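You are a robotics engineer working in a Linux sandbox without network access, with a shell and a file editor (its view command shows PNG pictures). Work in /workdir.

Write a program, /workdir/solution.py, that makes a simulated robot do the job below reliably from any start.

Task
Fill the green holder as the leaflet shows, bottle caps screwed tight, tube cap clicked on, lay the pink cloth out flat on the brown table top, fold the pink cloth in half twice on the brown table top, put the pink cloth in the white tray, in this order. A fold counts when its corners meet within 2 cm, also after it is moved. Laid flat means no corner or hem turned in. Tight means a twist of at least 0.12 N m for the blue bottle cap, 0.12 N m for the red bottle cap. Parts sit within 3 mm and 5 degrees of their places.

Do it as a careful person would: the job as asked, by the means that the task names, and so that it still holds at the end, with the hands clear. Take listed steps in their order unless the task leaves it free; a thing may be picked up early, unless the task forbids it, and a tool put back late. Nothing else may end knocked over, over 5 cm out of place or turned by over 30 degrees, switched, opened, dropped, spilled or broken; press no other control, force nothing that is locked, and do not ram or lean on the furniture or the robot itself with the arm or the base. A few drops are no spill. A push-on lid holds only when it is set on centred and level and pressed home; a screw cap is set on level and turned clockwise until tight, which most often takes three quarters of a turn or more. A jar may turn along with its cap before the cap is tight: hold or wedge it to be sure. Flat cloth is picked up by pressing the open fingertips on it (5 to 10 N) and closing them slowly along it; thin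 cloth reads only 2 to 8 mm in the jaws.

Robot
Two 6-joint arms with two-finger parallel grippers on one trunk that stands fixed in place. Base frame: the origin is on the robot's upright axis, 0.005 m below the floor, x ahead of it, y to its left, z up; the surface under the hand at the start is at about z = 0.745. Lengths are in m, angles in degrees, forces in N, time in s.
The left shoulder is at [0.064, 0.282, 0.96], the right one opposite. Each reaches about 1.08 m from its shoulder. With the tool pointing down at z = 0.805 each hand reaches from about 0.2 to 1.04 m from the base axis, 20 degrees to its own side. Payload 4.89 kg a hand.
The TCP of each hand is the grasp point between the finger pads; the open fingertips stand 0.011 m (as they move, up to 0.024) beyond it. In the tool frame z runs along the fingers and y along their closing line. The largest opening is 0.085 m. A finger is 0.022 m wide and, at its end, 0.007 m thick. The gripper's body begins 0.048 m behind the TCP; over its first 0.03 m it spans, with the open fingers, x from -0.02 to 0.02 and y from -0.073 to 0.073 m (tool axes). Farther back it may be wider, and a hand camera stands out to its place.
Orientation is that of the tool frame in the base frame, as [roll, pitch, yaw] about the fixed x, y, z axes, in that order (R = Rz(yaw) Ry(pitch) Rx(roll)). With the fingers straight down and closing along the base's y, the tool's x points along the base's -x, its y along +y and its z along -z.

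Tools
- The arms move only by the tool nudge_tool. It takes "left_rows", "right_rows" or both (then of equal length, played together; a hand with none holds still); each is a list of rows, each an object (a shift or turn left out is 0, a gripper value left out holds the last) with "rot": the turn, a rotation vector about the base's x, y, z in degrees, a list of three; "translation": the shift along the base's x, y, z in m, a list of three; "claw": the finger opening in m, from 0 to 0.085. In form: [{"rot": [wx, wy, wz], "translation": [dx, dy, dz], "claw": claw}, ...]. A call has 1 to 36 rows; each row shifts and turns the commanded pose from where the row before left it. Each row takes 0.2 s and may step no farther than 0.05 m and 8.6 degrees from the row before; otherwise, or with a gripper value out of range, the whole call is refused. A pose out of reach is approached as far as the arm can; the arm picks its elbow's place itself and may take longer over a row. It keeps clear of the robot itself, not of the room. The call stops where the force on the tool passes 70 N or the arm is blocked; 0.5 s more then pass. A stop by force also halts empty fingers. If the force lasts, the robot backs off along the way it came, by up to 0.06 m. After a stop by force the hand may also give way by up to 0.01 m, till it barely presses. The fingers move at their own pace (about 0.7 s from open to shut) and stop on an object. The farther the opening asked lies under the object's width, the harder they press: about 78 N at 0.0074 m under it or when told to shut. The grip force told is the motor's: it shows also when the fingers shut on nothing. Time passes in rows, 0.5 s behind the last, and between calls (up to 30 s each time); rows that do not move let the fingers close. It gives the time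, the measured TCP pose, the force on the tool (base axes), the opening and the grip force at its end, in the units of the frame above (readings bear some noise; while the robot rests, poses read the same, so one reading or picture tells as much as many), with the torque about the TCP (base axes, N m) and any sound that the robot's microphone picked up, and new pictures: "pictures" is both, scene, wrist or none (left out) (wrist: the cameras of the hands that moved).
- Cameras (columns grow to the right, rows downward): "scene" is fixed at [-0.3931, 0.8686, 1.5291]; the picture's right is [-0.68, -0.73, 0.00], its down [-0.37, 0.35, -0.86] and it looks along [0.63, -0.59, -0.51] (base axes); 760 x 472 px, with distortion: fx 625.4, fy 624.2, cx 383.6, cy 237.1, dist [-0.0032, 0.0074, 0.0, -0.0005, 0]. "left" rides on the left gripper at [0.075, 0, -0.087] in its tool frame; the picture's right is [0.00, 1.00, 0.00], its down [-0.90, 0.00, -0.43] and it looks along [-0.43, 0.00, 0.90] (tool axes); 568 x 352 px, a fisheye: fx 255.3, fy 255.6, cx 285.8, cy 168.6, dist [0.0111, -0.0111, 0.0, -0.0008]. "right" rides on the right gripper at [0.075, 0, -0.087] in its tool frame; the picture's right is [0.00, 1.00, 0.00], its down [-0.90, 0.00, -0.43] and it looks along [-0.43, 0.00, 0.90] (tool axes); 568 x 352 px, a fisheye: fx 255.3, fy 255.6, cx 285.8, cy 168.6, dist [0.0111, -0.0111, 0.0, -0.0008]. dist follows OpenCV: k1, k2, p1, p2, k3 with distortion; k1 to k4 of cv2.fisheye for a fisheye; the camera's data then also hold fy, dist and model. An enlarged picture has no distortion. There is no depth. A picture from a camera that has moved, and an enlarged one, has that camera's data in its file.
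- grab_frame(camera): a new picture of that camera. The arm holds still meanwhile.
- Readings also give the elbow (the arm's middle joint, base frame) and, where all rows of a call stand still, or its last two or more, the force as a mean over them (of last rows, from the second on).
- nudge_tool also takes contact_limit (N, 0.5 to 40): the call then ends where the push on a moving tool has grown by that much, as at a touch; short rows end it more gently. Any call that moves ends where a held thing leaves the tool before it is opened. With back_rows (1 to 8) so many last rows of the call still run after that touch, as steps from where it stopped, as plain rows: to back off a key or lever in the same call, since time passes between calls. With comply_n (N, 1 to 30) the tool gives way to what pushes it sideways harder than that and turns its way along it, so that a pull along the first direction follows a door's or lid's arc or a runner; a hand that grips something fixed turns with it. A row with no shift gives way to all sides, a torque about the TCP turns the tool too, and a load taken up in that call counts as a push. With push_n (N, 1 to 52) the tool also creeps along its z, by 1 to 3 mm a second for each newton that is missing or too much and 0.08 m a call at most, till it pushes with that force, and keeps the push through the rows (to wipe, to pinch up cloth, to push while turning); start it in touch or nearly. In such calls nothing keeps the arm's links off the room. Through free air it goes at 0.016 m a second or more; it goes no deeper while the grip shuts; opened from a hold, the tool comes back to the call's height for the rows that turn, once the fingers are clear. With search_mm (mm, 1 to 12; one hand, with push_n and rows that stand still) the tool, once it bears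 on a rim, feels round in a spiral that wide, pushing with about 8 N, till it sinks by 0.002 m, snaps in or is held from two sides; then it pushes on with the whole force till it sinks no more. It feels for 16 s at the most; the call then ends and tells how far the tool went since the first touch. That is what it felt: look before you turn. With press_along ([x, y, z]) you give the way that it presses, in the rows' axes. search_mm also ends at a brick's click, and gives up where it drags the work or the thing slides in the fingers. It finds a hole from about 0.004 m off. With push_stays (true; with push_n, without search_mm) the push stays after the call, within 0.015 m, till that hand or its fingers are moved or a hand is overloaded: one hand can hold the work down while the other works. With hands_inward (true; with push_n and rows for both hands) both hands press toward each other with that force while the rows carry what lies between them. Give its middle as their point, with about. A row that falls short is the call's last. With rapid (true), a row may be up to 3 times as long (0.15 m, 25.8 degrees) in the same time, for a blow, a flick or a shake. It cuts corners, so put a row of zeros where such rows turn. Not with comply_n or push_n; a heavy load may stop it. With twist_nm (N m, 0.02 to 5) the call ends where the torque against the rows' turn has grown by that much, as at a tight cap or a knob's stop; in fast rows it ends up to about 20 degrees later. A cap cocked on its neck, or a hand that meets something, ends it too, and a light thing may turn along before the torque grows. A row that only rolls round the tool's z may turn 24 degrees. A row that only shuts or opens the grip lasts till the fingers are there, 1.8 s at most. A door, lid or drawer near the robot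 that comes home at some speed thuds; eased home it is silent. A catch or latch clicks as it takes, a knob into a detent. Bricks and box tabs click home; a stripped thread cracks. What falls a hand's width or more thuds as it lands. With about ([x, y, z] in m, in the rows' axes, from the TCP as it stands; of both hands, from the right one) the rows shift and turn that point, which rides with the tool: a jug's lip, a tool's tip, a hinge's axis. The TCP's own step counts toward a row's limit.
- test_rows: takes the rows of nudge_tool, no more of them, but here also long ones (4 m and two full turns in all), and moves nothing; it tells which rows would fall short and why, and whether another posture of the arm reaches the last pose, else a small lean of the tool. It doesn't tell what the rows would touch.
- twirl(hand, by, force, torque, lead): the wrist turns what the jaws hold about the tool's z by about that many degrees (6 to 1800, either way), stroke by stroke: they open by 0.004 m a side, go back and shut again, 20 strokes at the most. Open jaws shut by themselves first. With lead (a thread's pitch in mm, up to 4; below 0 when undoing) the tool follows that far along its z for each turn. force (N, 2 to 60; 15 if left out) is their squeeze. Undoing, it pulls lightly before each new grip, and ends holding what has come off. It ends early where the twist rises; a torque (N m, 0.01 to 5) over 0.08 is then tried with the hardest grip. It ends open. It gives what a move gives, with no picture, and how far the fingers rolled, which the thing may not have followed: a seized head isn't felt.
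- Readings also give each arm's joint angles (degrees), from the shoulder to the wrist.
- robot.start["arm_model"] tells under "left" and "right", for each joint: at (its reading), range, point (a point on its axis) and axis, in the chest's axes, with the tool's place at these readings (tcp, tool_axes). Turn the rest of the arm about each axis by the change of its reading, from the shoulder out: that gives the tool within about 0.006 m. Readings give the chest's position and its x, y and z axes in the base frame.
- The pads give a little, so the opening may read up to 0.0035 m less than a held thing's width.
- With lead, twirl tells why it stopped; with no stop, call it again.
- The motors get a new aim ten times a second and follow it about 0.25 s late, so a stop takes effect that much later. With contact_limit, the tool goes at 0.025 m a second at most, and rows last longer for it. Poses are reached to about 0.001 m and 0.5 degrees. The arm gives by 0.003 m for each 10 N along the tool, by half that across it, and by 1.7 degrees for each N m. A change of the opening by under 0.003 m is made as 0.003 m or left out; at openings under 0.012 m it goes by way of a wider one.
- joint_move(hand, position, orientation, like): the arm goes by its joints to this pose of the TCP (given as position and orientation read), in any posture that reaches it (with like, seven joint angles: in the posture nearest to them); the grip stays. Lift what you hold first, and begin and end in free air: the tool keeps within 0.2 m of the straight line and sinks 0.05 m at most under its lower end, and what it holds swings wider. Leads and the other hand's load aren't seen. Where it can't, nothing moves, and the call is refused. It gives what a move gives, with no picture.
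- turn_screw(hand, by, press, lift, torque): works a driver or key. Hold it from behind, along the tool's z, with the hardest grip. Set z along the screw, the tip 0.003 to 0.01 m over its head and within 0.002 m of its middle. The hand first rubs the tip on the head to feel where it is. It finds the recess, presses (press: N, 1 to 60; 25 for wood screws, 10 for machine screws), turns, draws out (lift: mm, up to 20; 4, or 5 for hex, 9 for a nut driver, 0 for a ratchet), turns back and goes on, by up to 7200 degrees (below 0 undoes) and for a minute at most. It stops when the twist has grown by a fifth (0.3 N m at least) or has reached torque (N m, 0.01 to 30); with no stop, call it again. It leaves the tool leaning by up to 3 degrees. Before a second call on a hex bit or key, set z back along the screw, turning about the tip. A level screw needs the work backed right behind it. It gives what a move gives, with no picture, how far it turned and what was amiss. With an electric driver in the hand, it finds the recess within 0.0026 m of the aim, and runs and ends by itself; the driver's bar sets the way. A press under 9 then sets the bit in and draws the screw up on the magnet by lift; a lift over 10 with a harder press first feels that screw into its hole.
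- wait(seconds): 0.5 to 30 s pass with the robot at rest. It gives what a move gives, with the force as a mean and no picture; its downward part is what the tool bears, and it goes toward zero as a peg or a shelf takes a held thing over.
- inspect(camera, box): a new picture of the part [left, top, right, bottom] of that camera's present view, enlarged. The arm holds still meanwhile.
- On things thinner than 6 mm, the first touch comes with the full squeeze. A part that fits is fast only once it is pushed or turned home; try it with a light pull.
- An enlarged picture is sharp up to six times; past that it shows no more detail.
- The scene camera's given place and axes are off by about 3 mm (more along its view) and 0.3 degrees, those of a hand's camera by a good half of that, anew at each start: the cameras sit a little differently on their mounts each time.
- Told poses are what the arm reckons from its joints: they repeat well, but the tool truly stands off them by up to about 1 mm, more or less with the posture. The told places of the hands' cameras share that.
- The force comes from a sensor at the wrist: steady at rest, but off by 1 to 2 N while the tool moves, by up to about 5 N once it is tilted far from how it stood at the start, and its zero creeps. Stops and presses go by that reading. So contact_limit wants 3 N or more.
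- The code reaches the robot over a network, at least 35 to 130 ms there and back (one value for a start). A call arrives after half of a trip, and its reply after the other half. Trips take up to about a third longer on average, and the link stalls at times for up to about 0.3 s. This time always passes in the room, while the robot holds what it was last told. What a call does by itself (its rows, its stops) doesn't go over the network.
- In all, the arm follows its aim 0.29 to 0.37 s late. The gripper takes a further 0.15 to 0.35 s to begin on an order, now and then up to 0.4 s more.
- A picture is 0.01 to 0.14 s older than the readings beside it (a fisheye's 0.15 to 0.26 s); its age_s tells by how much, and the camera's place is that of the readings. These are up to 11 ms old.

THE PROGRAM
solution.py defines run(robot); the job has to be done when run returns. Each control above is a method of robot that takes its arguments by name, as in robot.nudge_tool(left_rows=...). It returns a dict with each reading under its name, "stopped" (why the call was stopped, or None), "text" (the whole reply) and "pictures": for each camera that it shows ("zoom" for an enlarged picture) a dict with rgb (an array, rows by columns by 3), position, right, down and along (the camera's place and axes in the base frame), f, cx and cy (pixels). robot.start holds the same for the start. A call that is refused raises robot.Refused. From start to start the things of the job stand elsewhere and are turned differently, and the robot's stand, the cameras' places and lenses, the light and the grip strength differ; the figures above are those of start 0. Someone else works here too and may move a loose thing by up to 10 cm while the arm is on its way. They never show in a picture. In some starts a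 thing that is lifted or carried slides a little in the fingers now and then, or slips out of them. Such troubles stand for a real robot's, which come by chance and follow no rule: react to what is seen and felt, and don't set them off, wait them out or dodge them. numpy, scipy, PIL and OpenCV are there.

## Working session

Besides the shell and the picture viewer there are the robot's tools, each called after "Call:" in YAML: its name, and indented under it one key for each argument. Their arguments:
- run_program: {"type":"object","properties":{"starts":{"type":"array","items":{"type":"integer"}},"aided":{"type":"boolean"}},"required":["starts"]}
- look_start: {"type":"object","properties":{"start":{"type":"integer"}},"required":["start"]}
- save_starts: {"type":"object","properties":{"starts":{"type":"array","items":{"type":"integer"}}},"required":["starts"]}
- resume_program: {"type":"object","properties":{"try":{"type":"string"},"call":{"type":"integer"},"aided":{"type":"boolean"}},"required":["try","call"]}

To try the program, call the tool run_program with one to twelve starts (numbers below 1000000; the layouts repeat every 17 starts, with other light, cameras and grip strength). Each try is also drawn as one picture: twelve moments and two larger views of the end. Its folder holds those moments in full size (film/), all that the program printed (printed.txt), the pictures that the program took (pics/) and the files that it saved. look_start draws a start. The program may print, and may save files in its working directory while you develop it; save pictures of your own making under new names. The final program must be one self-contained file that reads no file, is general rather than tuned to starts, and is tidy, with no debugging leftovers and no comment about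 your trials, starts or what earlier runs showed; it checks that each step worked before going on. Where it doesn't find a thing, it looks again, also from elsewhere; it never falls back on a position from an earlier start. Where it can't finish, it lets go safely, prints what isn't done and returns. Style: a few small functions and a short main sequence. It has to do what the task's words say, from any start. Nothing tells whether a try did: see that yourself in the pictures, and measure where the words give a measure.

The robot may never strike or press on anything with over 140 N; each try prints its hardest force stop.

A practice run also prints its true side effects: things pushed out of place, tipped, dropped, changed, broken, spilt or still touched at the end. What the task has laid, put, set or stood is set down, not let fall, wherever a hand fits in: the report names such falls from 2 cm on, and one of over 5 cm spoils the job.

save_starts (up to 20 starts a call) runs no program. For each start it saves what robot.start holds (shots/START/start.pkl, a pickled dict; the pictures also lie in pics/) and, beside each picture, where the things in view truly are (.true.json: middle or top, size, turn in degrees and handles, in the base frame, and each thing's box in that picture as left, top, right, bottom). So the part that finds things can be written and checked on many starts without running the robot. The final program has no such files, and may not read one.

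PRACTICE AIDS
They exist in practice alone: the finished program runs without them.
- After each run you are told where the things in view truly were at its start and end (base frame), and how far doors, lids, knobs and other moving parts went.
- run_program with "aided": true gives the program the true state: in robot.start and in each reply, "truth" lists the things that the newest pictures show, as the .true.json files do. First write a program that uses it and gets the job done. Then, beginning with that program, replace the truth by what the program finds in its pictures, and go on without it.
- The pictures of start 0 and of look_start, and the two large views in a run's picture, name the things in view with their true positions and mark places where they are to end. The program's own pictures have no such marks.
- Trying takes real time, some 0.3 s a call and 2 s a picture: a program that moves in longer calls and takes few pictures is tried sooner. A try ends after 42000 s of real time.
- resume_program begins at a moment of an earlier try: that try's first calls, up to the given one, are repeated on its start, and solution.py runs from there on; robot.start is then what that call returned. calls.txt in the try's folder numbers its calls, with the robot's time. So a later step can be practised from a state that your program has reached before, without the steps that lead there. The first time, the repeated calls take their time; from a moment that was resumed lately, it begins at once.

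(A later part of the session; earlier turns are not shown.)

```bash
cd /workdir && cat src/50_kit.py
```

```text
# ---------------------------------------------------------------- filling the holder

HAND = "left"
CAPS = {"blue cap": "cleaner bottle", "red cap": "anti-static bottle", "tube cap": "tube"}
SCREW_CAPS = ("blue cap", "red cap")
LEAFLET_ORDER = ("cleaner bottle", "anti-static bottle", "blue cap", "red cap", "brush", "tube", "tube cap", "block", "blower")
CAP_SEAT = 0.062
PITCH = 3.0
TIGHT = 0.2
OVERHEAD = 0.135
SURVEY = ((-0.17, 0.4), (-0.17, 0.12), (-0.33, 0.15), (-0.33, 0.42), (-0.2, 0.58), (-0.03, 0.5), (-0.03, 0.2), (-0.1, -0.05))


@dataclass
class Grip:
    """A way to take a thing: the tool in the thing's frame, the width held and the opening to come with."""
    tool: Pose
    width: float
    opening: float


def travel(rig, scene, goal, held=None, **options):
    """Up, across and down: the empty hand over everything, a held thing no higher than the way asks."""
    arm, start = rig.arm[HAND], rig.pose(HAND)
    points = hand_points(round(max(rig.width(HAND), options.get("claw", 0)), 2))
    if held:
        points = np.r_[points, (start.inv() @ held.pose)(held.points)]
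    for height in scene.z + np.arange(0.04 if held else OVERHEAD, 0.2, 0.015):
        up, over = (pose.shifted(Z * max(0, height - pose(points)[:, 2].min())) for pose in (start, goal))
        way = [arm.between(up, over, share) for share in np.linspace(0, 1, 21)]
        way = [pose.shifted(Z * max(0, height - pose(points)[:, 2].min())) for pose in way]
        if not held or min(scene.clearance(np.r_[pose(points), arm.wrist_points(pose)], held) for pose in way) > 0.01:
            break
    stopped = rig.follow({HAND: way + [goal]}, step=0.035 if held else 0.045, rest=2, **options)
    if held:
        held.pose = rig.pose(HAND) @ start.inv() @ held.pose
    if stopped:
        raise Trouble("the hand was stopped on its way: " + stopped)


def look_at(rig, scene, target, radius, height):
    travel(rig, scene, viewpoint(rig.arm[HAND], target, height), claw=OPEN)
    return picture(rig, HAND, ring(target, radius))


def feel(rig, scene, point, sides):
    """Touch down on a point with the closed fingertips; tells how much higher than that they met something."""
    poses = [hand_down(point + Z * (fingertip(0) + 0.027), heading(scene.holder.R[:, 0]) + side) for side in sides]
    arm, now = rig.arm[HAND], rig.pose(HAND)
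    travel(rig, scene, min(poses, key=lambda pose: abs(arm.roll(pose) - arm.roll(now))), claw=0)
    rig.shift(HAND, -Z * 0.035, step=0.002, contact_limit=4)
    return rig.pose(HAND).p[2] - fingertip(0) - point[2]


def glimpse_holder(rig):
    height = rig.pose(HAND).p[2] + 0.12
    for spot in ([0.68, 0.27], [0.78, 0.15], [0.6, 0.4], [0.6, 0.05], [0.8, 0.4]):
        target = np.r_[spot, 0.77]
        rig.move(HAND, viewpoint(rig.arm[HAND], target, height - target[2]), rest=2)
        holder = find_holder(picture(rig, HAND, ring(target, 0.3)), target[2])
        if holder:
            return holder
    raise Trouble("the green holder was not found")


def find_scene(rig):
    """Measure the holder, and with it the table, by sight and touch; the touch also sets the camera's depth right."""
    scene = Scene(glimpse_holder(rig))
    rig.arm["right"].table = scene.table
    park(rig, scene, "right")
    for spot in ((-0.27, 0.3), (-0.27, 0.1), (-0.2, 0.42)):
        look_at(rig, scene, scene.table([*spot, 0]), 0.1, 0.3)
        if calibrate(rig, HAND):
            break
    view = look_at(rig, scene, scene.holder.p, 0.15, 0.22)
    holder, share = fit_holder(view, scene.holder, (0.005, 0.005, 0.01, 0, 0, 2))
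    rise = feel(rig, Scene(holder), holder([-0.018, 0.003, 0]), (180,))
    if share < 0.5 or not -0.007 < rise < 0.01:
        raise Trouble("the green holder is not where it seemed to be")
    toward = view.tool(Z * fingertip(view.opening)) - view.camera.p
    rig.mount[HAND] = view.told.inv() @ view.camera.shifted(toward * rise / toward[2])
    rig.shift(HAND, Z * 0.12)
    return Scene(fit_holder(view, holder.shifted(Z * rise), (0.005, 0.005, 0, 0, 0, 1))[0])


def survey(rig, scene):
    """Look over the table from one place after another."""
    for spot in SURVEY:
        view = look_at(rig, scene, scene.table([*spot, 0]), 0.21, 0.36)
        scene.update(view)
        yield view


def see_close(rig, scene, thing):
    """See a thing and its neighbours from straight above; tells whether that bears out its place."""
    for _ in range(3):
        if not thing.pose:
            break
        middle, axis = thing.middle, thing.pose.R[:, 2]
        view = look_at(rig, scene, at_height(middle, scene.z), 0.14, 0.26)
        scene.update(view)
        if thing.trust < 0.6 or thing.shows(view, thing.pose, view.mask("pink")) > 0.15:
            thing.pose, thing.trust = None, 0.0
        elif norm(thing.middle - middle) < 0.03:
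            if thing.name in CAPS and (thing.hollow(view) if thing.upright else thing.pose.R[:, 2] @ axis < -0.5):
                thing.pose = thing.pose @ Pose(Z * thing.height, turn(X, 180))
            return True
    return False


def seek_askew(rig, scene, thing, spot):
    """Look from two sides at a spot where a thing's colours show; gives its pose there and how well that fits."""
    views = [look_at(rig, scene, at_height(spot, scene.z) + scene.table.R @ (-0.02, y, 0), 0.14, 0.28) for y in (-0.06, 0.06)]
    hulls = [[hull for hull in scene.strays(view, thing) if norm(view.on_plane(middle_of(hull), spot[2])[0] - spot) < 0.05]
             for view in views]
    return thing.askew(views, [found[0] for found in hulls]) if all(hulls) else (None, 0.0)


def uncover(rig, scene, spot):
    """Lift the cloth's hem off a spot and lay it back on the heap."""
    cloth, scene.cloth = scene.cloth, scene.cloth[:0]
    inward = unit(at_height(cloth.mean(axis=0) - spot, 0))
    hem = at_height(min(cloth, key=lambda point: norm(point - spot - inward * 0.045)), scene.z + 0.002)
    points = [hem + inward * by + Z * up for by, up in ((0, 0), (0, 0.06), (0.08, 0.06), (0.1, 0.035))]
    options = (courses(rig, scene, [{HAND: (point, heading(inward) + spin)} for point in points]) for spin in (0, 45, 135, 90))
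    ways = next(filter(None, options), None)
    pinch(rig, scene, ways, {HAND: inward})
    draw(rig, ways, slice(1, None), step=0.015)
    rig.grip([HAND], PINCH)


def seek(rig, scene, thing, views):
    """Find a thing that does not rest on the bare table: it lies askew on something, or the cloth is over it."""
    strays = sorted(((hull, view) for view in views for hull in scene.strays(view, thing)), key=lambda s: -cv2.contourArea(s[0]))
    spots = [view.on_plane(middle_of(hull), scene.z + 0.02)[0] for hull, view in strays]
    spots = [spot for n, spot in enumerate(spots) if all(norm(spot - other) > 0.04 for other in spots[:n])][:3]
    by_cloth = lambda spot: norm(scene.cloth - spot).min(initial=1) < 0.025
    for spot in spots:
        pose, overlap = seek_askew(rig, scene, thing, spot)
        if overlap > (0.8 if by_cloth(spot) else 0.62):
            thing.pose, thing.trust = pose, 0.0
            return
    if len(scene.cloth):
        uncover(rig, scene, next(filter(by_cloth, spots), scene.cloth[np.argmax(scene.cloth[:, 1])]))
    raise Trouble(f"the {thing.name} was not found")


def locate(rig, scene, thing):
    """Make sure where a thing is: where it was seen last, or else anywhere on the table."""
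    views, looks = [], survey(rig, scene)
    while not see_close(rig, scene, thing):
        if len(views) == len(SURVEY):
            return seek(rig, scene, thing, views)
        views.append(next(looks))


def grips(thing, holds, depth):
    """Ways to take a thing where it is, with level jaws across its axis and the fingertips off its support."""
    axis, support = thing.pose.R[:, 2], thing.pose(thing.corners)[:, 2].min()
    if abs(axis[2]) > 0.7:
        closings = [thing.pose.R @ level(spin) for spin in range(0, 360, 15 if thing.round else 90)]
    else:
        closings = [side * np.cross(axis, Z) for side in (1, -1)]
    heights, *sizes = np.array(thing.bodies[0]).T[:3] / 1000
    for closing, hold, lean in itertools.product(closings, holds, (0, 15, -15, 30, -30, 45, -45, 60)):
        closing, half = unit(at_height(closing, 0)), np.array([np.interp(hold, heights, size) for size in sizes])
        shares = X[:2] if thing.round else abs(closing @ thing.pose.R)[:2]
        width = 2 * half[shares.argmax()]
        tool = hand_down(thing.pose(Z * hold), heading(closing) + 90, lean)
        tool = tool.shifted(tool.R[:, 2] * (depth - fingertip(width)))
        tool = tool.shifted(Z * max(0, support + 0.002 - tool(np.concatenate(pads(round(width, 3))))[:, 2].min()))
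        for room in (0.018, 0.01):
            yield Grip(thing.pose.inv() @ tool, width, 2 * thing.half @ shares + room)


def backed_off(tool, thing):
    """The tool drawn back along its z till the fingertips are clear of the thing's top."""
    local = (tool.inv() @ thing.pose)(thing.corners)
    between = local[abs(local[:, 0]) < 0.025, 2].min(initial=0.01)
    return tool.shifted(tool.R[:, 2] * (between - 0.034))


def room_for(rig, scene, thing, tool, opening):
    """The clearance of the hand at a pose and on its way there; negative if it is out of reach."""
    way = [tool.shifted(-tool.R[:, 2] * back) for back in (0, 0.025, 0.05)]
    points = hand_points(round(opening, 3))
    if np.min(points @ tool.R[2]) + tool.p[2] < scene.z + 0.001 or not all(map(rig.arm[HAND].reaches, way + [way[-1].shifted(Z * 0.04)])):
        return -1.0
    return min(scene.clearance(np.r_[pose(points), rig.arm[HAND].wrist_points(pose)], thing) for pose in way)


def plan(rig, scene, thing, ways, goals):
    """The grip and goal pose that leave the hand most room and least lean; None if it fits nowhere."""
    rated = {}

    def rate(tool, opening):
        key = (*tool.p.round(3), *tool.R.round(2).ravel(), round(opening, 3))
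        if key not in rated:
            room = room_for(rig, scene, thing, tool, opening)
            lean = np.degrees(np.arccos(np.clip(-tool.R[2, 2], -1, 1)))
            rated[key] = (min(room, 0.008) - lean * 1e-4 - lean ** 2 * 4e-6 - abs(rig.arm[HAND].roll(tool)) * 1e-5
                          if room > 0.001 else -np.inf)
        return rated[key]

    options = [(rate(thing.pose @ grip.tool, grip.opening) + (grip.opening - 1.6 * grip.width) / 3, grip)
               for grip in ways if any(goal.R[2] @ grip.tool.R[:, 2] < -0.2 for goal in goals)]
    best, chosen = -np.inf, None
    for taking, grip in sorted(options, key=lambda option: -option[0]):
        for goal in goals if taking + 0.008 > best else ():
            score = taking + rate(goal @ grip.tool, grip.width + 0.008)
            if score > best:
                best, chosen = score, (grip, goal)
    return chosen


def near_view(rig, *clouds):
    points = np.concatenate(clouds)
    return picture(rig, HAND, points + unit(points - points.mean(axis=0)) * 0.012)


def pick(rig, scene, thing, grip):
    """Hover, check that the thing is still there, and take it."""
    travel(rig, scene, backed_off(thing.pose @ grip.tool, thing), claw=grip.opening)
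    view = near_view(rig, thing.pose(thing.corners))
    pose, share = thing.fit(view, thing.pose, (0.002, 0.002, 0, 0, 0, 2), scene.covered(view, scene.known(but=thing)))
    if share < 0.4 and thing.shows(view, thing.pose, view.mask("brown")) > 0.25:
        raise Trouble(f"the {thing.name} is no longer where it was")
    thing.pose = pose = pose if share >= 0.4 and view.camera.R[2, 2] < -0.65 else thing.pose
    rig.follow({HAND: [backed_off(pose @ grip.tool, thing)]})
    if rig.follow({HAND: [pose @ grip.tool]}, step=0.005, contact_limit=5):
        raise Trouble(f"the fingers met something at the {thing.name}")
    rig.grip([HAND], grip.width - thing.give)
    if not holding(rig, thing, grip):
        raise Trouble(f"the {thing.name} is not in the jaws")
    tool = rig.pose(HAND)
    thing.pose = pose.shifted(tool.R[:, 1] * ((tool.p - pose(Z * thing.hold)) @ tool.R[:, 1]))


def holding(rig, thing, grip):
    return abs(rig.width(HAND) - grip.width) < thing.give + 0.0005 and rig.reading[HAND + "_grip_force"] > 4


def move_held(rig, thing, *stops, **options):
    """Bring a held thing straight through poses, and keep track of it."""
    held = rig.pose(HAND).inv() @ thing.pose
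    way = [a.toward(b, share) for a, b in zip((thing.pose,) + stops, stops) for share in (0.25, 0.5, 0.75, 1)]
    stopped = rig.follow({HAND: [pose @ held.inv() for pose in way]}, **options)
    thing.pose = rig.pose(HAND) @ held
    return stopped


def carry(rig, scene, thing, goal):
    travel(rig, scene, goal @ thing.pose.inv() @ rig.pose(HAND), thing)


def let_go(rig, thing, grip):
    rig.grip([HAND], grip.width + 0.008)
    rig.follow({HAND: [backed_off(rig.pose(HAND), thing)]}, step=0.012, rest=2)


def set_down(rig, scene, thing, grip, place):
    carry(rig, scene, thing, place.shifted(Z * 0.02))
    move_held(rig, thing, place.shifted(-Z * 0.005), step=0.003, contact_limit=4)
    let_go(rig, thing, grip)
    thing.pose = place


def goals_of(scene, thing):
    """The poses in which a thing is home: a box either way round, a round thing turned any way."""
    if thing.name in CAPS:
        home = Pose(scene.things[CAPS[thing.name]].pose(Z * CAP_SEAT), scene.holder.R)
    else:
        home = scene.holder @ Pose([0, POCKETS[thing.name][0] / 1000, -POCKET_DEPTH], turn(Z, -90))
    spins = range(0, 360, 15 if thing.round else 180)
    return [home @ Pose(R=turn(Z, spin)) for spin in spins]


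def free_spot(scene, thing):
    """The roomiest spot of the table near a thing."""
    spots = [scene.table([x, y, 0]) for x in np.arange(-0.26, -0.13, 0.02) for y in np.arange(0.1, 0.52, 0.02)]
    room = lambda spot: scene.clearance(np.array([spot + Z * 0.01]), thing)
    return max(spots, key=lambda spot: min(room(spot), 0.08) - 0.05 * norm(spot - thing.pose.p))


def plan_aside(rig, scene, thing):
    """A grip and a place at a free spot: upright if that can be done and the thing stands well, else lying crosswise."""
    holds, spot = np.linspace(0.15, 0.85, 4) * thing.bodies[0][-1][0] / 1000, free_spot(scene, thing)
    upright = [Pose(spot, turn(Z, yaw)) for yaw in range(0, 360, 30) if thing.height < 8 * thing.half[0]]
    lying = [thing.resting(turn(Z, yaw) @ turn(X, 90) @ turn(Z, spin)).shifted(spot)
             for yaw in (0, 180) for spin in range(0, 360, 15 if thing.round else 90)]
    options = (plan(rig, scene, thing, grips(thing, holds, depth), goals) for goals in (upright, lying) for depth in (0.01, 0.004))
    return next(filter(None, options), None)


def drag_free(rig, scene, thing):
    """Set the shut fingertips on a thing that has no room for a grip, and draw it toward a free spot."""
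    way = unit(at_height(free_spot(scene, thing) - thing.middle, 0))
    top = at_height(thing.middle, thing.pose(thing.coloured)[:, 2].max())
    tools = [tip_at(top - way * back, hand_down(top, side, lean).R)
             for back in (0.008, 0.004, 0) for lean in (0, 15, -15, 30, -30) for side in heading(way) + np.array([90, 270, 0, 180])]
    tool = next((tool for tool in tools if room_for(rig, scene, thing, tool, 0) > 0.001), None)
    if tool:
        travel(rig, scene, tool.shifted(Z * 0.02), claw=0)
        rig.shift(HAND, -Z * 0.025, step=0.003, contact_limit=3)
        rig.shift(HAND, way * 0.04, step=0.002, push_n=3, press_along=[0, 0, -1])


def line_up(rig, scene, thing, goal):
    """Hold the thing over its pocket, and correct the goal by the holder as the hand sees it from there."""
    carry(rig, scene, thing, goal.shifted(Z * (POCKET_DEPTH + 0.011)))
    view = near_view(rig, thing.pose(thing.corners), ring(at_height(goal.p, scene.holder.p[2]), 0.05))
    seen, share = fit_holder(view, scene.holder, (0.002, 0.002, 0, 0, 0, 0), scene.covered(view, scene.known()))
    return goal.shifted(seen.p - scene.holder.p) if share > 0.4 and view.tool.R[2, 2] < -0.8 else goal


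def corner_first(rig, scene, thing, goal):
    """Dip the foot's corner into the pocket, bring it up against the walls and stand the thing up there."""
    lead, mouth = scene.holder.R @ unit([-1, -1, 0]), goal.shifted(Z * POCKET_DEPTH)
    tipped = lambda aside, up, degrees: mouth.varied(np.r_[lead * aside + Z * up, np.cross(Z, lead) * np.radians(degrees)])
    move_held(rig, thing, tipped(-0.003, 0.011, 7), step=0.004, degrees=2)
    if move_held(rig, thing, tipped(-0.003, -0.0005, 7), step=0.0015, contact_limit=4):
        mouth = mouth.shifted(Z * (thing.pose.p[2] - mouth.p[2] + 0.001))
    move_held(rig, thing, tipped(0.0015, -0.0005, 7), tipped(0.0015, -0.0025, 0), tipped(0, -0.004, 0), step=0.0015, degrees=1)


def lower_home(rig, thing, goal, slack):
    """Lower a held thing till it sits; feel for the opening if it lands on the rim."""
    move_held(rig, thing, goal.shifted(-Z * 0.003), step=0.002, contact_limit=6)
    if thing.pose.p[2] > goal.p[2] + slack:
        held = rig.pose(HAND).inv() @ thing.pose
        rig.rows({HAND: [{}] * 3}, push_n=10, search_mm=4, press_along=[0, 0, -1])
        thing.pose = rig.pose(HAND) @ held
    if thing.pose.p[2] > goal.p[2] + slack:
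        raise Trouble(f"the {thing.name} does not go in")


def fasten(rig, scene, thing, grip):
    """Screw tight or click on what needs it, and let go; tells whether that worked and the top is at its height."""
    done = True
    if thing.name in SCREW_CAPS:
        done = "torque" in str(rig.call("twirl", hand=HAND, by=1200, force=15, torque=TIGHT, lead=PITCH)["stopped"])
    let_go(rig, thing, grip)
    rise = feel(rig, scene, thing.pose(Z * thing.height), (90, 270))
    if thing.name == "tube cap" and abs(rise) < 0.005:
        rig.rows({HAND: [{}] * 12}, push_n=52, press_along=[0, 0, -1])
        return "snap" in rig.heard
    return done and abs(rise) < 0.003


def take_again(rig, scene, thing, grip, hold):
    """Take a badly seated thing where it was let go; a screw cap is undone first."""
    travel(rig, scene, backed_off(hold, thing).shifted(Z * 0.02), claw=grip.opening)
    rig.follow({HAND: [hold]}, step=0.004, contact_limit=5)
    if thing.name in SCREW_CAPS:
        rig.call("twirl", hand=HAND, by=-1000, force=15, lead=-PITCH)
    rig.grip([HAND], grip.width - thing.give)
    thing.pose = rig.pose(HAND) @ grip.tool.inv()


def seat(rig, scene, thing, grip, goal):
    """Set a held thing in its pocket or on its neck, and make it fast."""
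    if thing.name in CAPS:
        carry(rig, scene, thing, goal.shifted(Z * (scene.things[CAPS[thing.name]].height - CAP_SEAT + 0.008)))
    else:
        goal = line_up(rig, scene, thing, goal)
        corner_first(rig, scene, thing, goal)
    rig.heard = ""
    lower_home(rig, thing, goal, 0.012)
    if not holding(rig, thing, grip):
        raise Trouble(f"the {thing.name} has left the jaws")
    thing.pose, hold = goal, rig.pose(HAND)
    thing.home = fasten(rig, scene, thing, grip)
    if not thing.home:
        take_again(rig, scene, thing, grip, hold)
        raise Trouble(f"the {thing.name} did not sit right")


def install(rig, scene, thing):
    """Take a thing from the table and seat it; where no grip allows that, move it to a free spot instead."""
    locate(rig, scene, thing)
    ways = [grip for grip in grips(thing, [thing.hold], 0.01) if thing.name not in CAPS or grip.tool.R[2, 2] < -0.999]
    direct = thing.trust > 0 and plan(rig, scene, thing, ways, goals_of(scene, thing))
    grip, goal = direct or plan_aside(rig, scene, thing) or (None, None)
    if not grip:
        drag_free(rig, scene, thing)
        raise Trouble(f"the hand has no room to take the {thing.name}")
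    pick(rig, scene, thing, grip)
    origin = thing.pose
    try:
        (seat if direct else set_down)(rig, scene, thing, grip, goal)
    except Trouble:
        if holding(rig, thing, grip):
            set_down(rig, scene, thing, grip, origin)
        raise


def fill_holder(rig, scene):
    for number, _ in enumerate(survey(rig, scene)):
        if number > 0 and len(scene.known()) == len(scene.things):
            break
    for name in LEAFLET_ORDER:
        thing = scene.things[name]
        for _ in range(12):
            try:
                install(rig, scene, thing)
            except Trouble as trouble:
                print("Trying again:", trouble)
                rig.shift(HAND, Z * 0.04, claw=rig.width(HAND) + 0.006)
            if thing.home:
                break
        else:
            raise Trouble(f"the {name} is not in its place")
```

```bash
cd /workdir && cat src/60_cloth.py src/70_spread.py
```

```text
# ---------------------------------------------------------------- the cloth's outline

SIDE = 0.3


@dataclass
class Corner:
    """A pointed place of the outline, with the straight stretches that leave it."""
    index: int
    p: np.ndarray
    inward: np.ndarray
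    angle: float
    blunt: float
    runs: tuple

    @property
    def flaw(self):
        return abs(self.angle - 85) / 12 + self.blunt / 0.006 + sum(20 / len(run) for run in self.runs)


class Outline:
    """The cloth's edge as seen from above: anticlockwise points a millimetre apart."""

    def __init__(self, points):
        if np.sum(np.cross(points, np.roll(points, -1, axis=0))[:, 2]) < 0:
            points = points[::-1]
        loop = ndimage.gaussian_filter1d(points, 1.0, axis=0, mode="wrap")
        loop = np.r_[loop, loop[:1]]
        run = np.r_[0, np.cumsum(norm(np.diff(loop, axis=0)))]
        self.points = np.stack([np.interp(np.arange(0, run[-1], 0.001), run, axis) for axis in loop.T], axis=1)
        moments = cv2.moments(np.float32(self.points[:, :2] * 1000))
        self.open = moments["m00"] * 1e-6 / SIDE ** 2
        self.centre = np.r_[np.array([moments["m10"], moments["m01"]]) / moments["m00"] / 1000, points[0, 2]]
        self.corners = self.find_corners()

    def box(self, table):
        """The frame and the two side lengths of the tightest rectangle round it, turned least from the table's."""
        middle, _, angle = cv2.minAreaRect(np.float32(self.points[:, :2]))
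        frame = Pose(at_height(middle, table.p[2]), turn(Z, wrap(angle - heading(table.R[:, 0]), 90)) @ table.R)
        return frame, np.ptp(frame.inv()(self.points), axis=0)[:2]

    def tips(self, table):
        """The four outermost points, as [near, far] pairs for the left and for the right hand."""
        local = self.box(table)[0].inv()(self.points)
        return {hand: np.array([at_height(self.points[np.argmax(local @ (x, y, 0))], table.p[2]) for x in (-1, 1)])
                for hand, y in zip(HANDS, (1, -1))}

    def find_corners(self):
        ahead, behind = (unit(np.roll(self.points, n, axis=0) - self.points) for n in (-14, 14))
        bend = 180 - np.degrees(np.arctan2(np.cross(ahead, behind)[:, 2], np.sum(ahead * behind, axis=1))) % 360
        peaks = np.flatnonzero((bend > 40) & (bend == ndimage.maximum_filter1d(bend, 21, mode="wrap")))
        return sorted((self.corner_at(index) for index in peaks), key=lambda corner: corner.flaw)

    def corner_at(self, index):
        legs = [self.points[(index + way * np.arange(320)) % len(self.points)] for way in (1, -1)]
        ways = [unit(leg[18:26].mean(axis=0) - leg[4:12].mean(axis=0)) for leg in legs]
        feet = [leg[4:26].mean(axis=0) for leg in legs]
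        along = np.linalg.lstsq(np.c_[ways[0], -ways[1]], feet[1] - feet[0], rcond=None)[0]
        blunt = norm(self.points - feet[0] - along[0] * ways[0]).min()
        point = feet[0] + along[0] * ways[0] if blunt < 0.004 else self.points[index]
        angle = np.degrees(np.arccos(np.clip(ways[0] @ ways[1], -1, 1)))
        return Corner(index, point, unit(ways[0] + ways[1]), angle, blunt, tuple(straight_part(leg) for leg in legs))

    def whole_edges(self):
        """Pairs of square corners, anticlockwise, with a straight side of the cloth between them; the best first."""
        found = []
        for a, b in itertools.permutations([corner for corner in self.corners if 55 < corner.angle < 112], 2):
            side = np.roll(self.points, -a.index, axis=0)[:(b.index - a.index) % len(self.points)]
            bow, short = norm(np.cross(side - a.p, unit(b.p - a.p))).max(), SIDE - norm(b.p - a.p)
            if bow < 0.025 and -0.02 < short < 0.04:
                found.append((a.flaw + b.flaw + max(short, 0) / 0.015 + bow / 0.01, a, b))
        return [pair for _, *pair in sorted(found, key=lambda each: each[0])]


def straight_part(leg):
    """The start of a stretch of outline, up to its first kink or clear bend."""
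    index = np.arange(16, len(leg) - 10)
    before, after = unit(leg[index] - leg[index - 10]), unit(leg[index + 10] - leg[index])
    overall = unit(leg[index] - leg[0])
    ends = (np.sum(before * after, axis=1) < np.cos(np.radians(24))) | (np.sum(overall * after, axis=1) < np.cos(np.radians(32)))
    return leg[:index[ends.argmax()] + 5] if ends.any() else leg


def cloth_in(view, z):
    pink = cv2.morphologyEx(view.mask("pink").astype(np.uint8), cv2.MORPH_OPEN, np.ones((3, 3), np.uint8))
    found = outlines(pink, 400)
    return Outline(view.on_plane(found[0], z + 0.002)) if found else None


# ---------------------------------------------------------------- handling the cloth

FRONT = -0.34
LANE = -0.02
PINCH = 0.04
INSET = 0.032
ROUNDS = 20
FLAT = 0.95
DIAGONAL = SIDE * 2 ** 0.5
# Ways of the fingertips, as (x, z) in the table's frame.
OVER_EDGE = ((-0.25, 0.31), (FRONT - 0.06, 0.3), (FRONT - 0.05, 0.05), (-0.2, 0.035))
TOWARD_ROBOT = ((-0.12, 0.32), (0.0, 0.31), (-0.02, 0.25), (-0.26, 0.04), (FRONT + 0.03, 0.004))


def at_least(pose, z):
    return pose.shifted(Z * max(0, z - pose.p[2]))


def apart(poses, by, up):
    """The hands' poses, lifted and drawn away from each other."""
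    middle = np.mean([pose.p for pose in poses.values()], axis=0)
    return {hand: pose.shifted(unit(at_height(pose.p - middle, 0)) * by + Z * up) for hand, pose in poses.items()}


def park(rig, scene, *hands):
    aside = {"left": 0.36, "right": -0.36}
    clear = apart({hand: at_least(rig.pose(hand), scene.z + 0.17) for hand in HANDS}, 0.06, 0)
    rig.move_both({hand: (clear[hand], hand_down(scene.table([-0.33, aside[hand], 0.25]), 180)) for hand in hands})


def look_down(rig, scene, hand, target, height, radius):
    rig.move(hand, at_least(rig.pose(hand), scene.z + 0.12), viewpoint(rig.arm[hand], target, height), claw=OPEN, rest=1)
    return picture(rig, hand, ring(target, radius))


def see_cloth(rig, scene, hand="left", whole=True, y=LANE):
    """The cloth's outline from above."""
    for height, radius in ((0.38, 0.25), (0.5, 0.45)):
        view = look_down(rig, scene, hand, scene.table([-0.16, y, 0]), height, radius)
        outline = cloth_in(view, scene.z)
        if outline and (not whole or view.holds(view.pixels(outline.points)).all()):
            break
    if not outline:
        raise Trouble("the pink cloth was not found")
    return outline


def stance(rig, scene, hand, point, side):
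    """The most upright pose with the fingertips at a point and the camera to a side, and what it costs."""
    for lean in (0, 10, -10, 20, -20, 30, -30, 40, -40):
        pose = hand_down(point, side, lean)
        pose = pose.shifted(0.009 * abs(np.sin(np.radians(lean))) * Z - pose.R[:, 2] * fingertip(0))
        if rig.arm[hand].reaches(pose) and scene.clearance(pose(hand_points(PINCH))) > 0.005:
            return pose, abs(lean) + abs(rig.arm[hand].roll(pose)) / 20
    return None, np.inf


def courses(rig, scene, marks):
    """Poses for the hands through marks {hand: (fingertip point, heading of the pinched ridge)}; None if there are none."""
    options = {hand: [] for hand in marks[0]}
    for hand, flip in itertools.product(options, (0, 180)):
        poses, costs = zip(*(stance(rig, scene, hand, mark[hand][0], mark[hand][1] + flip) for mark in marks))
        if np.isfinite(sum(costs)):
            rolls = [rig.arm[hand].roll(pose) for pose in (rig.pose(hand),) * holds_cloth(rig, hand) + poses]
            options[hand] += [(np.mean(costs), poses)] * bool(np.all(abs(np.diff(rolls)) < 160))
    for choice in sorted(itertools.product(*options.values()), key=lambda choice: sum(cost for cost, _ in choice)):
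        ways = {hand: poses for hand, (_, poses) in zip(options, choice)}
        if gets_through(rig, scene, ways):
            return ways
    return None


def approach(rig, scene, ways):
    """The stops by which the empty hands come to hover where their ways begin: they line up before they close in."""
    poses = {hand: way[0] for hand, way in ways.items()}
    return {hand: (rig.pose(hand),) * 4 if holds_cloth(rig, hand) else
            (at_least(rig.pose(hand), scene.z + 0.12), rig.arm[hand].within_reach(wide), pose.shifted(Z * 0.08), pose.shifted(Z * 0.03))
            for (hand, pose), wide in zip(poses.items(), apart(poses, max(0, 0.11 - spacing(poses) / 2), 0.13).values())}


def spacing(poses):
    return norm(np.ptp([pose.p for pose in poses.values()], axis=0))


def gets_through(rig, scene, ways):
    return rig.can_move({hand: (*stops, *ways[hand]) for hand, stops in approach(rig, scene, ways).items()})


def holds_cloth(rig, *hands):
    return all(0.0007 < rig.width(hand) < 0.014 for hand in hands)


def touch_down(rig, scene, ways, opening):
    """Bring the empty hands down to where their ways begin; tells which hands these are."""
    if not ways:
        raise Trouble("the hands cannot get at the cloth")
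    poses = {hand: way[0] for hand, way in ways.items() if not holds_cloth(rig, hand)}
    if rig.move_both({hand: stops for hand, stops in approach(rig, scene, ways).items() if hand in poses}, claw=opening):
        raise Trouble("the hands were stopped on their way to the cloth")
    rig.follow({hand: [pose.shifted(Z * 0.001)] for hand, pose in poses.items()}, step=0.005, contact_limit=8)
    return list(poses)


def pinch(rig, scene, ways, inward=None):
    """Press the open fingertips on the cloth, shut them along it and lift it a little; a hand that misses goes inward."""
    for _ in range(3 if inward else 1):
        hands = touch_down(rig, scene, ways, PINCH)
        closing = [{}] * 3 + [{"claw": PINCH * share} for share in (3 / 4, 2 / 4, 1 / 4, 0)] + [{}] * 3
        rig.rows({hand: closing for hand in hands}, push_n=7)
        rig.follow({hand: [rig.pose(hand).shifted(Z * 0.015)] for hand in hands}, step=0.01, claw=0)
        if holds_cloth(rig, *ways):
            return
        ways = inward and {hand: [way[0].shifted(inward[hand] * 0.01), *way[1:]] for hand, way in ways.items()}
    raise Trouble("the cloth was not caught")


def draw(rig, ways, part, **options):
    """Take the pinched cloth along a part of the ways."""
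    stopped = rig.move_both({hand: way[part] for hand, way in ways.items()}, **options)
    if not holds_cloth(rig, *ways):
        raise Trouble("the cloth has slipped out")
    if stopped and "contact_limit" not in options:
        raise Trouble("the hands were stopped: " + stopped)


def smooth_off(rig, scene, *hands):
    """Open the fingers while they press on the cloth, so that they spread the pinched ridge again."""
    rig.rows({hand: [{}] * 2 + [{"claw": (PINCH + 0.005) * share} for share in (1 / 3, 2 / 3, 1)] for hand in hands}, push_n=5)
    rig.follow({hand: [at_least(rig.pose(hand), scene.z + 0.09)] for hand in hands}, step=0.02)


def put_down(rig, scene):
    """Let down what a hand still holds of the cloth, on the free part of the table, and take the hands away."""
    for hand in sorted(HANDS, key=lambda hand: holds_cloth(rig, hand)):
        if holds_cloth(rig, hand):
            now = rig.pose(hand)
            tip = now(Z * fingertip(0))
            down = now.shifted(scene.table(np.clip(scene.table.inv()(tip), (-0.29, -0.14, 0.015), (-0.03, 0.1, 0.015))) - tip)
            rig.move(hand, at_least(now, down.p[2] + 0.03), at_least(down, max(now.p[2], down.p[2] + 0.03)), down, step=0.03)
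        rig.grip([hand], PINCH)
        park(rig, scene, hand)


def abreast(scene, x, y, z, span, ridges, yaw=0.0):
    """A mark for both hands side by side, at a place in the table's frame."""
    frame = scene.table @ Pose([x, y, z], turn(Z, yaw))
    return {hand: (frame(Y * sign * span / 2), heading(frame.R[:, 0]) - sign * ridges) for hand, sign in zip(HANDS, (1, -1))}


def lay_out(rig, scene, grasp, ridges, places, span, y=LANE):
    """Lift the cloth by two points, pull it taut between them and draw it through places onto the table."""
    left, right = (scene.table.inv()(grasp[hand][0]) for hand in HANDS)
    slack, (x, z) = min(norm(left - right), span) - 0.035, places[0]
    marks = [grasp, abreast(scene, *((left + right)[:2] / 4 + (x / 2, y / 2)), 0.17, slack, ridges, wrap(heading(left - right) - 90) / 2),
             abreast(scene, x, y, z, slack, ridges)] + [abreast(scene, x, y, z, span, ridges) for x, z in places]
    ways = courses(rig, scene, marks)
    pinch(rig, scene, ways, {hand: level(ridge) for hand, (_, ridge) in grasp.items()})
    draw(rig, ways, slice(1, 3))
    draw(rig, ways, slice(3, 4), step=0.004, contact_limit=4)
    short = {hand: rig.pose(hand).p - way[3].p + unit(way[2].p - way[3].p) * 0.001 for hand, way in ways.items()}
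    draw(rig, {hand: [pose.shifted(short[hand]) for pose in way] for hand, way in ways.items()}, slice(4, None), step=0.03)


def at_corner(corner):
    return corner.p + corner.inward * INSET, heading(corner.inward)


def lay_by_edge(rig, scene, a, b):
    """Lay the cloth out by the corners of one side: up over the table's edge, or toward the robot."""
    if unit(b.p - a.p) @ scene.table.R[:, 1] > -0.3:
        lay_out(rig, scene, {"left": at_corner(b), "right": at_corner(a)}, 135, OVER_EDGE + ((-0.045, 0.004),), SIDE - 0.015)
    else:
        lay_out(rig, scene, {"left": at_corner(a), "right": at_corner(b)}, 45, TOWARD_ROBOT, SIDE - 0.015)
    smooth_off(rig, scene, *HANDS)


def trail(rig, scene, outline):
    """Hang the cloth from the right hand by a corner, and trail it sideways onto the table."""
    park(rig, scene, "left")
    along = heading(scene.table.R[:, 1])
    for corner in outline.corners:
        point, ridge = at_corner(corner)
        marks = [(point, ridge), (at_height(point, scene.z + 0.15), along + wrap(ridge - along) / 2),
                 (scene.table([-0.21, 0.07, 0.44]), along), (scene.table([-0.18, -0.35, 0.04]), along)]
        ways = courses(rig, scene, [{"right": mark} for mark in marks])
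        if ways:
            break
    pinch(rig, scene, ways, {"right": corner.inward})
    draw(rig, ways, slice(1, 3))
    rig.rows({"right": [{"translation": [0, 0, dz]} for dz in (-0.06, 0.06) * 2] + [{}] * 3}, rapid=True)
    draw(rig, ways, slice(3, 4), step=0.03)


def shake_out(rig, scene, outline):
    """Keep one corner in the right hand, and find the next one by way of a smooth triangle."""
    trail(rig, scene, outline)
    held = lambda: (rig.pose("right")(Z * fingertip(0)), heading(scene.table.R[:, 1]))
    tip = max(see_cloth(rig, scene, whole=False).corners, key=lambda corner: norm(corner.p - held()[0]))
    run = max(tip.runs, key=len)
    point = run[min(len(run) - 15, 60)]
    inward = unit(at_height(held()[0] - point, 0))
    grasp = {"left": (point + inward * INSET, heading(inward)), "right": held()}
    lay_out(rig, scene, grasp, 90, OVER_EDGE + ((-0.06, 0.035),), 0.38, LANE - 0.05)
    smooth_off(rig, scene, "left")
    corners = [corner for corner in see_cloth(rig, scene, whole=False).corners if 0.235 < norm(corner.p - held()[0]) < 0.31]
    if not corners:
        raise Trouble("the next corner of the cloth does not show")
    corner = min(corners, key=lambda corner: corner.p @ scene.table.R[:, 0] + 0.01 * corner.flaw)
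    lay_out(rig, scene, {"left": at_corner(corner), "right": held()}, 45, TOWARD_ROBOT, SIDE - 0.015)
    smooth_off(rig, scene, *HANDS)


def diagonals(tips):
    """Both diagonals as (left end, right end), the shorter one first."""
    return sorted(zip(tips["left"], tips["right"][::-1]), key=lambda ends: norm(ends[0] - ends[1]))


def stretch(rig, scene, left, right):
    """Press two opposite corners with the shut fingertips and draw them apart, which smooths and squares the cloth."""
    outward = {"left": unit(left - right), "right": unit(right - left)}
    spots = {hand: end - outward[hand] * 0.024 for hand, end in zip(HANDS, (left, right))}
    touch_down(rig, scene, courses(rig, scene, [{hand: (spot, heading(spot - rig.arm[hand].base)) for hand, spot in spots.items()}]), 0)
    each = (DIAGONAL + 0.004 - norm(left - right)) / 2
    rig.rows({hand: [{}] * 2 + [{"translation": (outward[hand] * each / 4).tolist()}] * 4 for hand in HANDS},
             push_n=5, press_along=[0, 0, -1])
    rig.follow({hand: [at_least(rig.pose(hand), scene.z + 0.09)] for hand in HANDS}, step=0.02)


def spread_cloth(rig, scene):
    """Lay the cloth out till its whole square shows."""
    reached = 0.0
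    for attempt in range(ROUNDS):
        park(rig, scene, "right")
        outline = see_cloth(rig, scene)
        edges = outline.whole_edges() if outline.open > min(reached + 0.05, 0.75) else []
        short, long = diagonals(outline.tips(scene.table))
        skew = norm(np.subtract(*long)) - norm(np.subtract(*short))
        if len(edges) >= 4 and outline.open > FLAT - 0.0015 * attempt and skew < 0.007 + 0.0003 * attempt:
            return outline
        reached = outline.open if edges else 0.0
        try:
            if len(edges) >= 4 and outline.open > 0.84:
                stretch(rig, scene, *short)
            elif edges:
                lay_by_edge(rig, scene, *edges[0])
            else:
                shake_out(rig, scene, outline)
        except Trouble as trouble:
            print("Trying again:", trouble)
            put_down(rig, scene)
    raise Trouble("the pink cloth does not lie flat")
```

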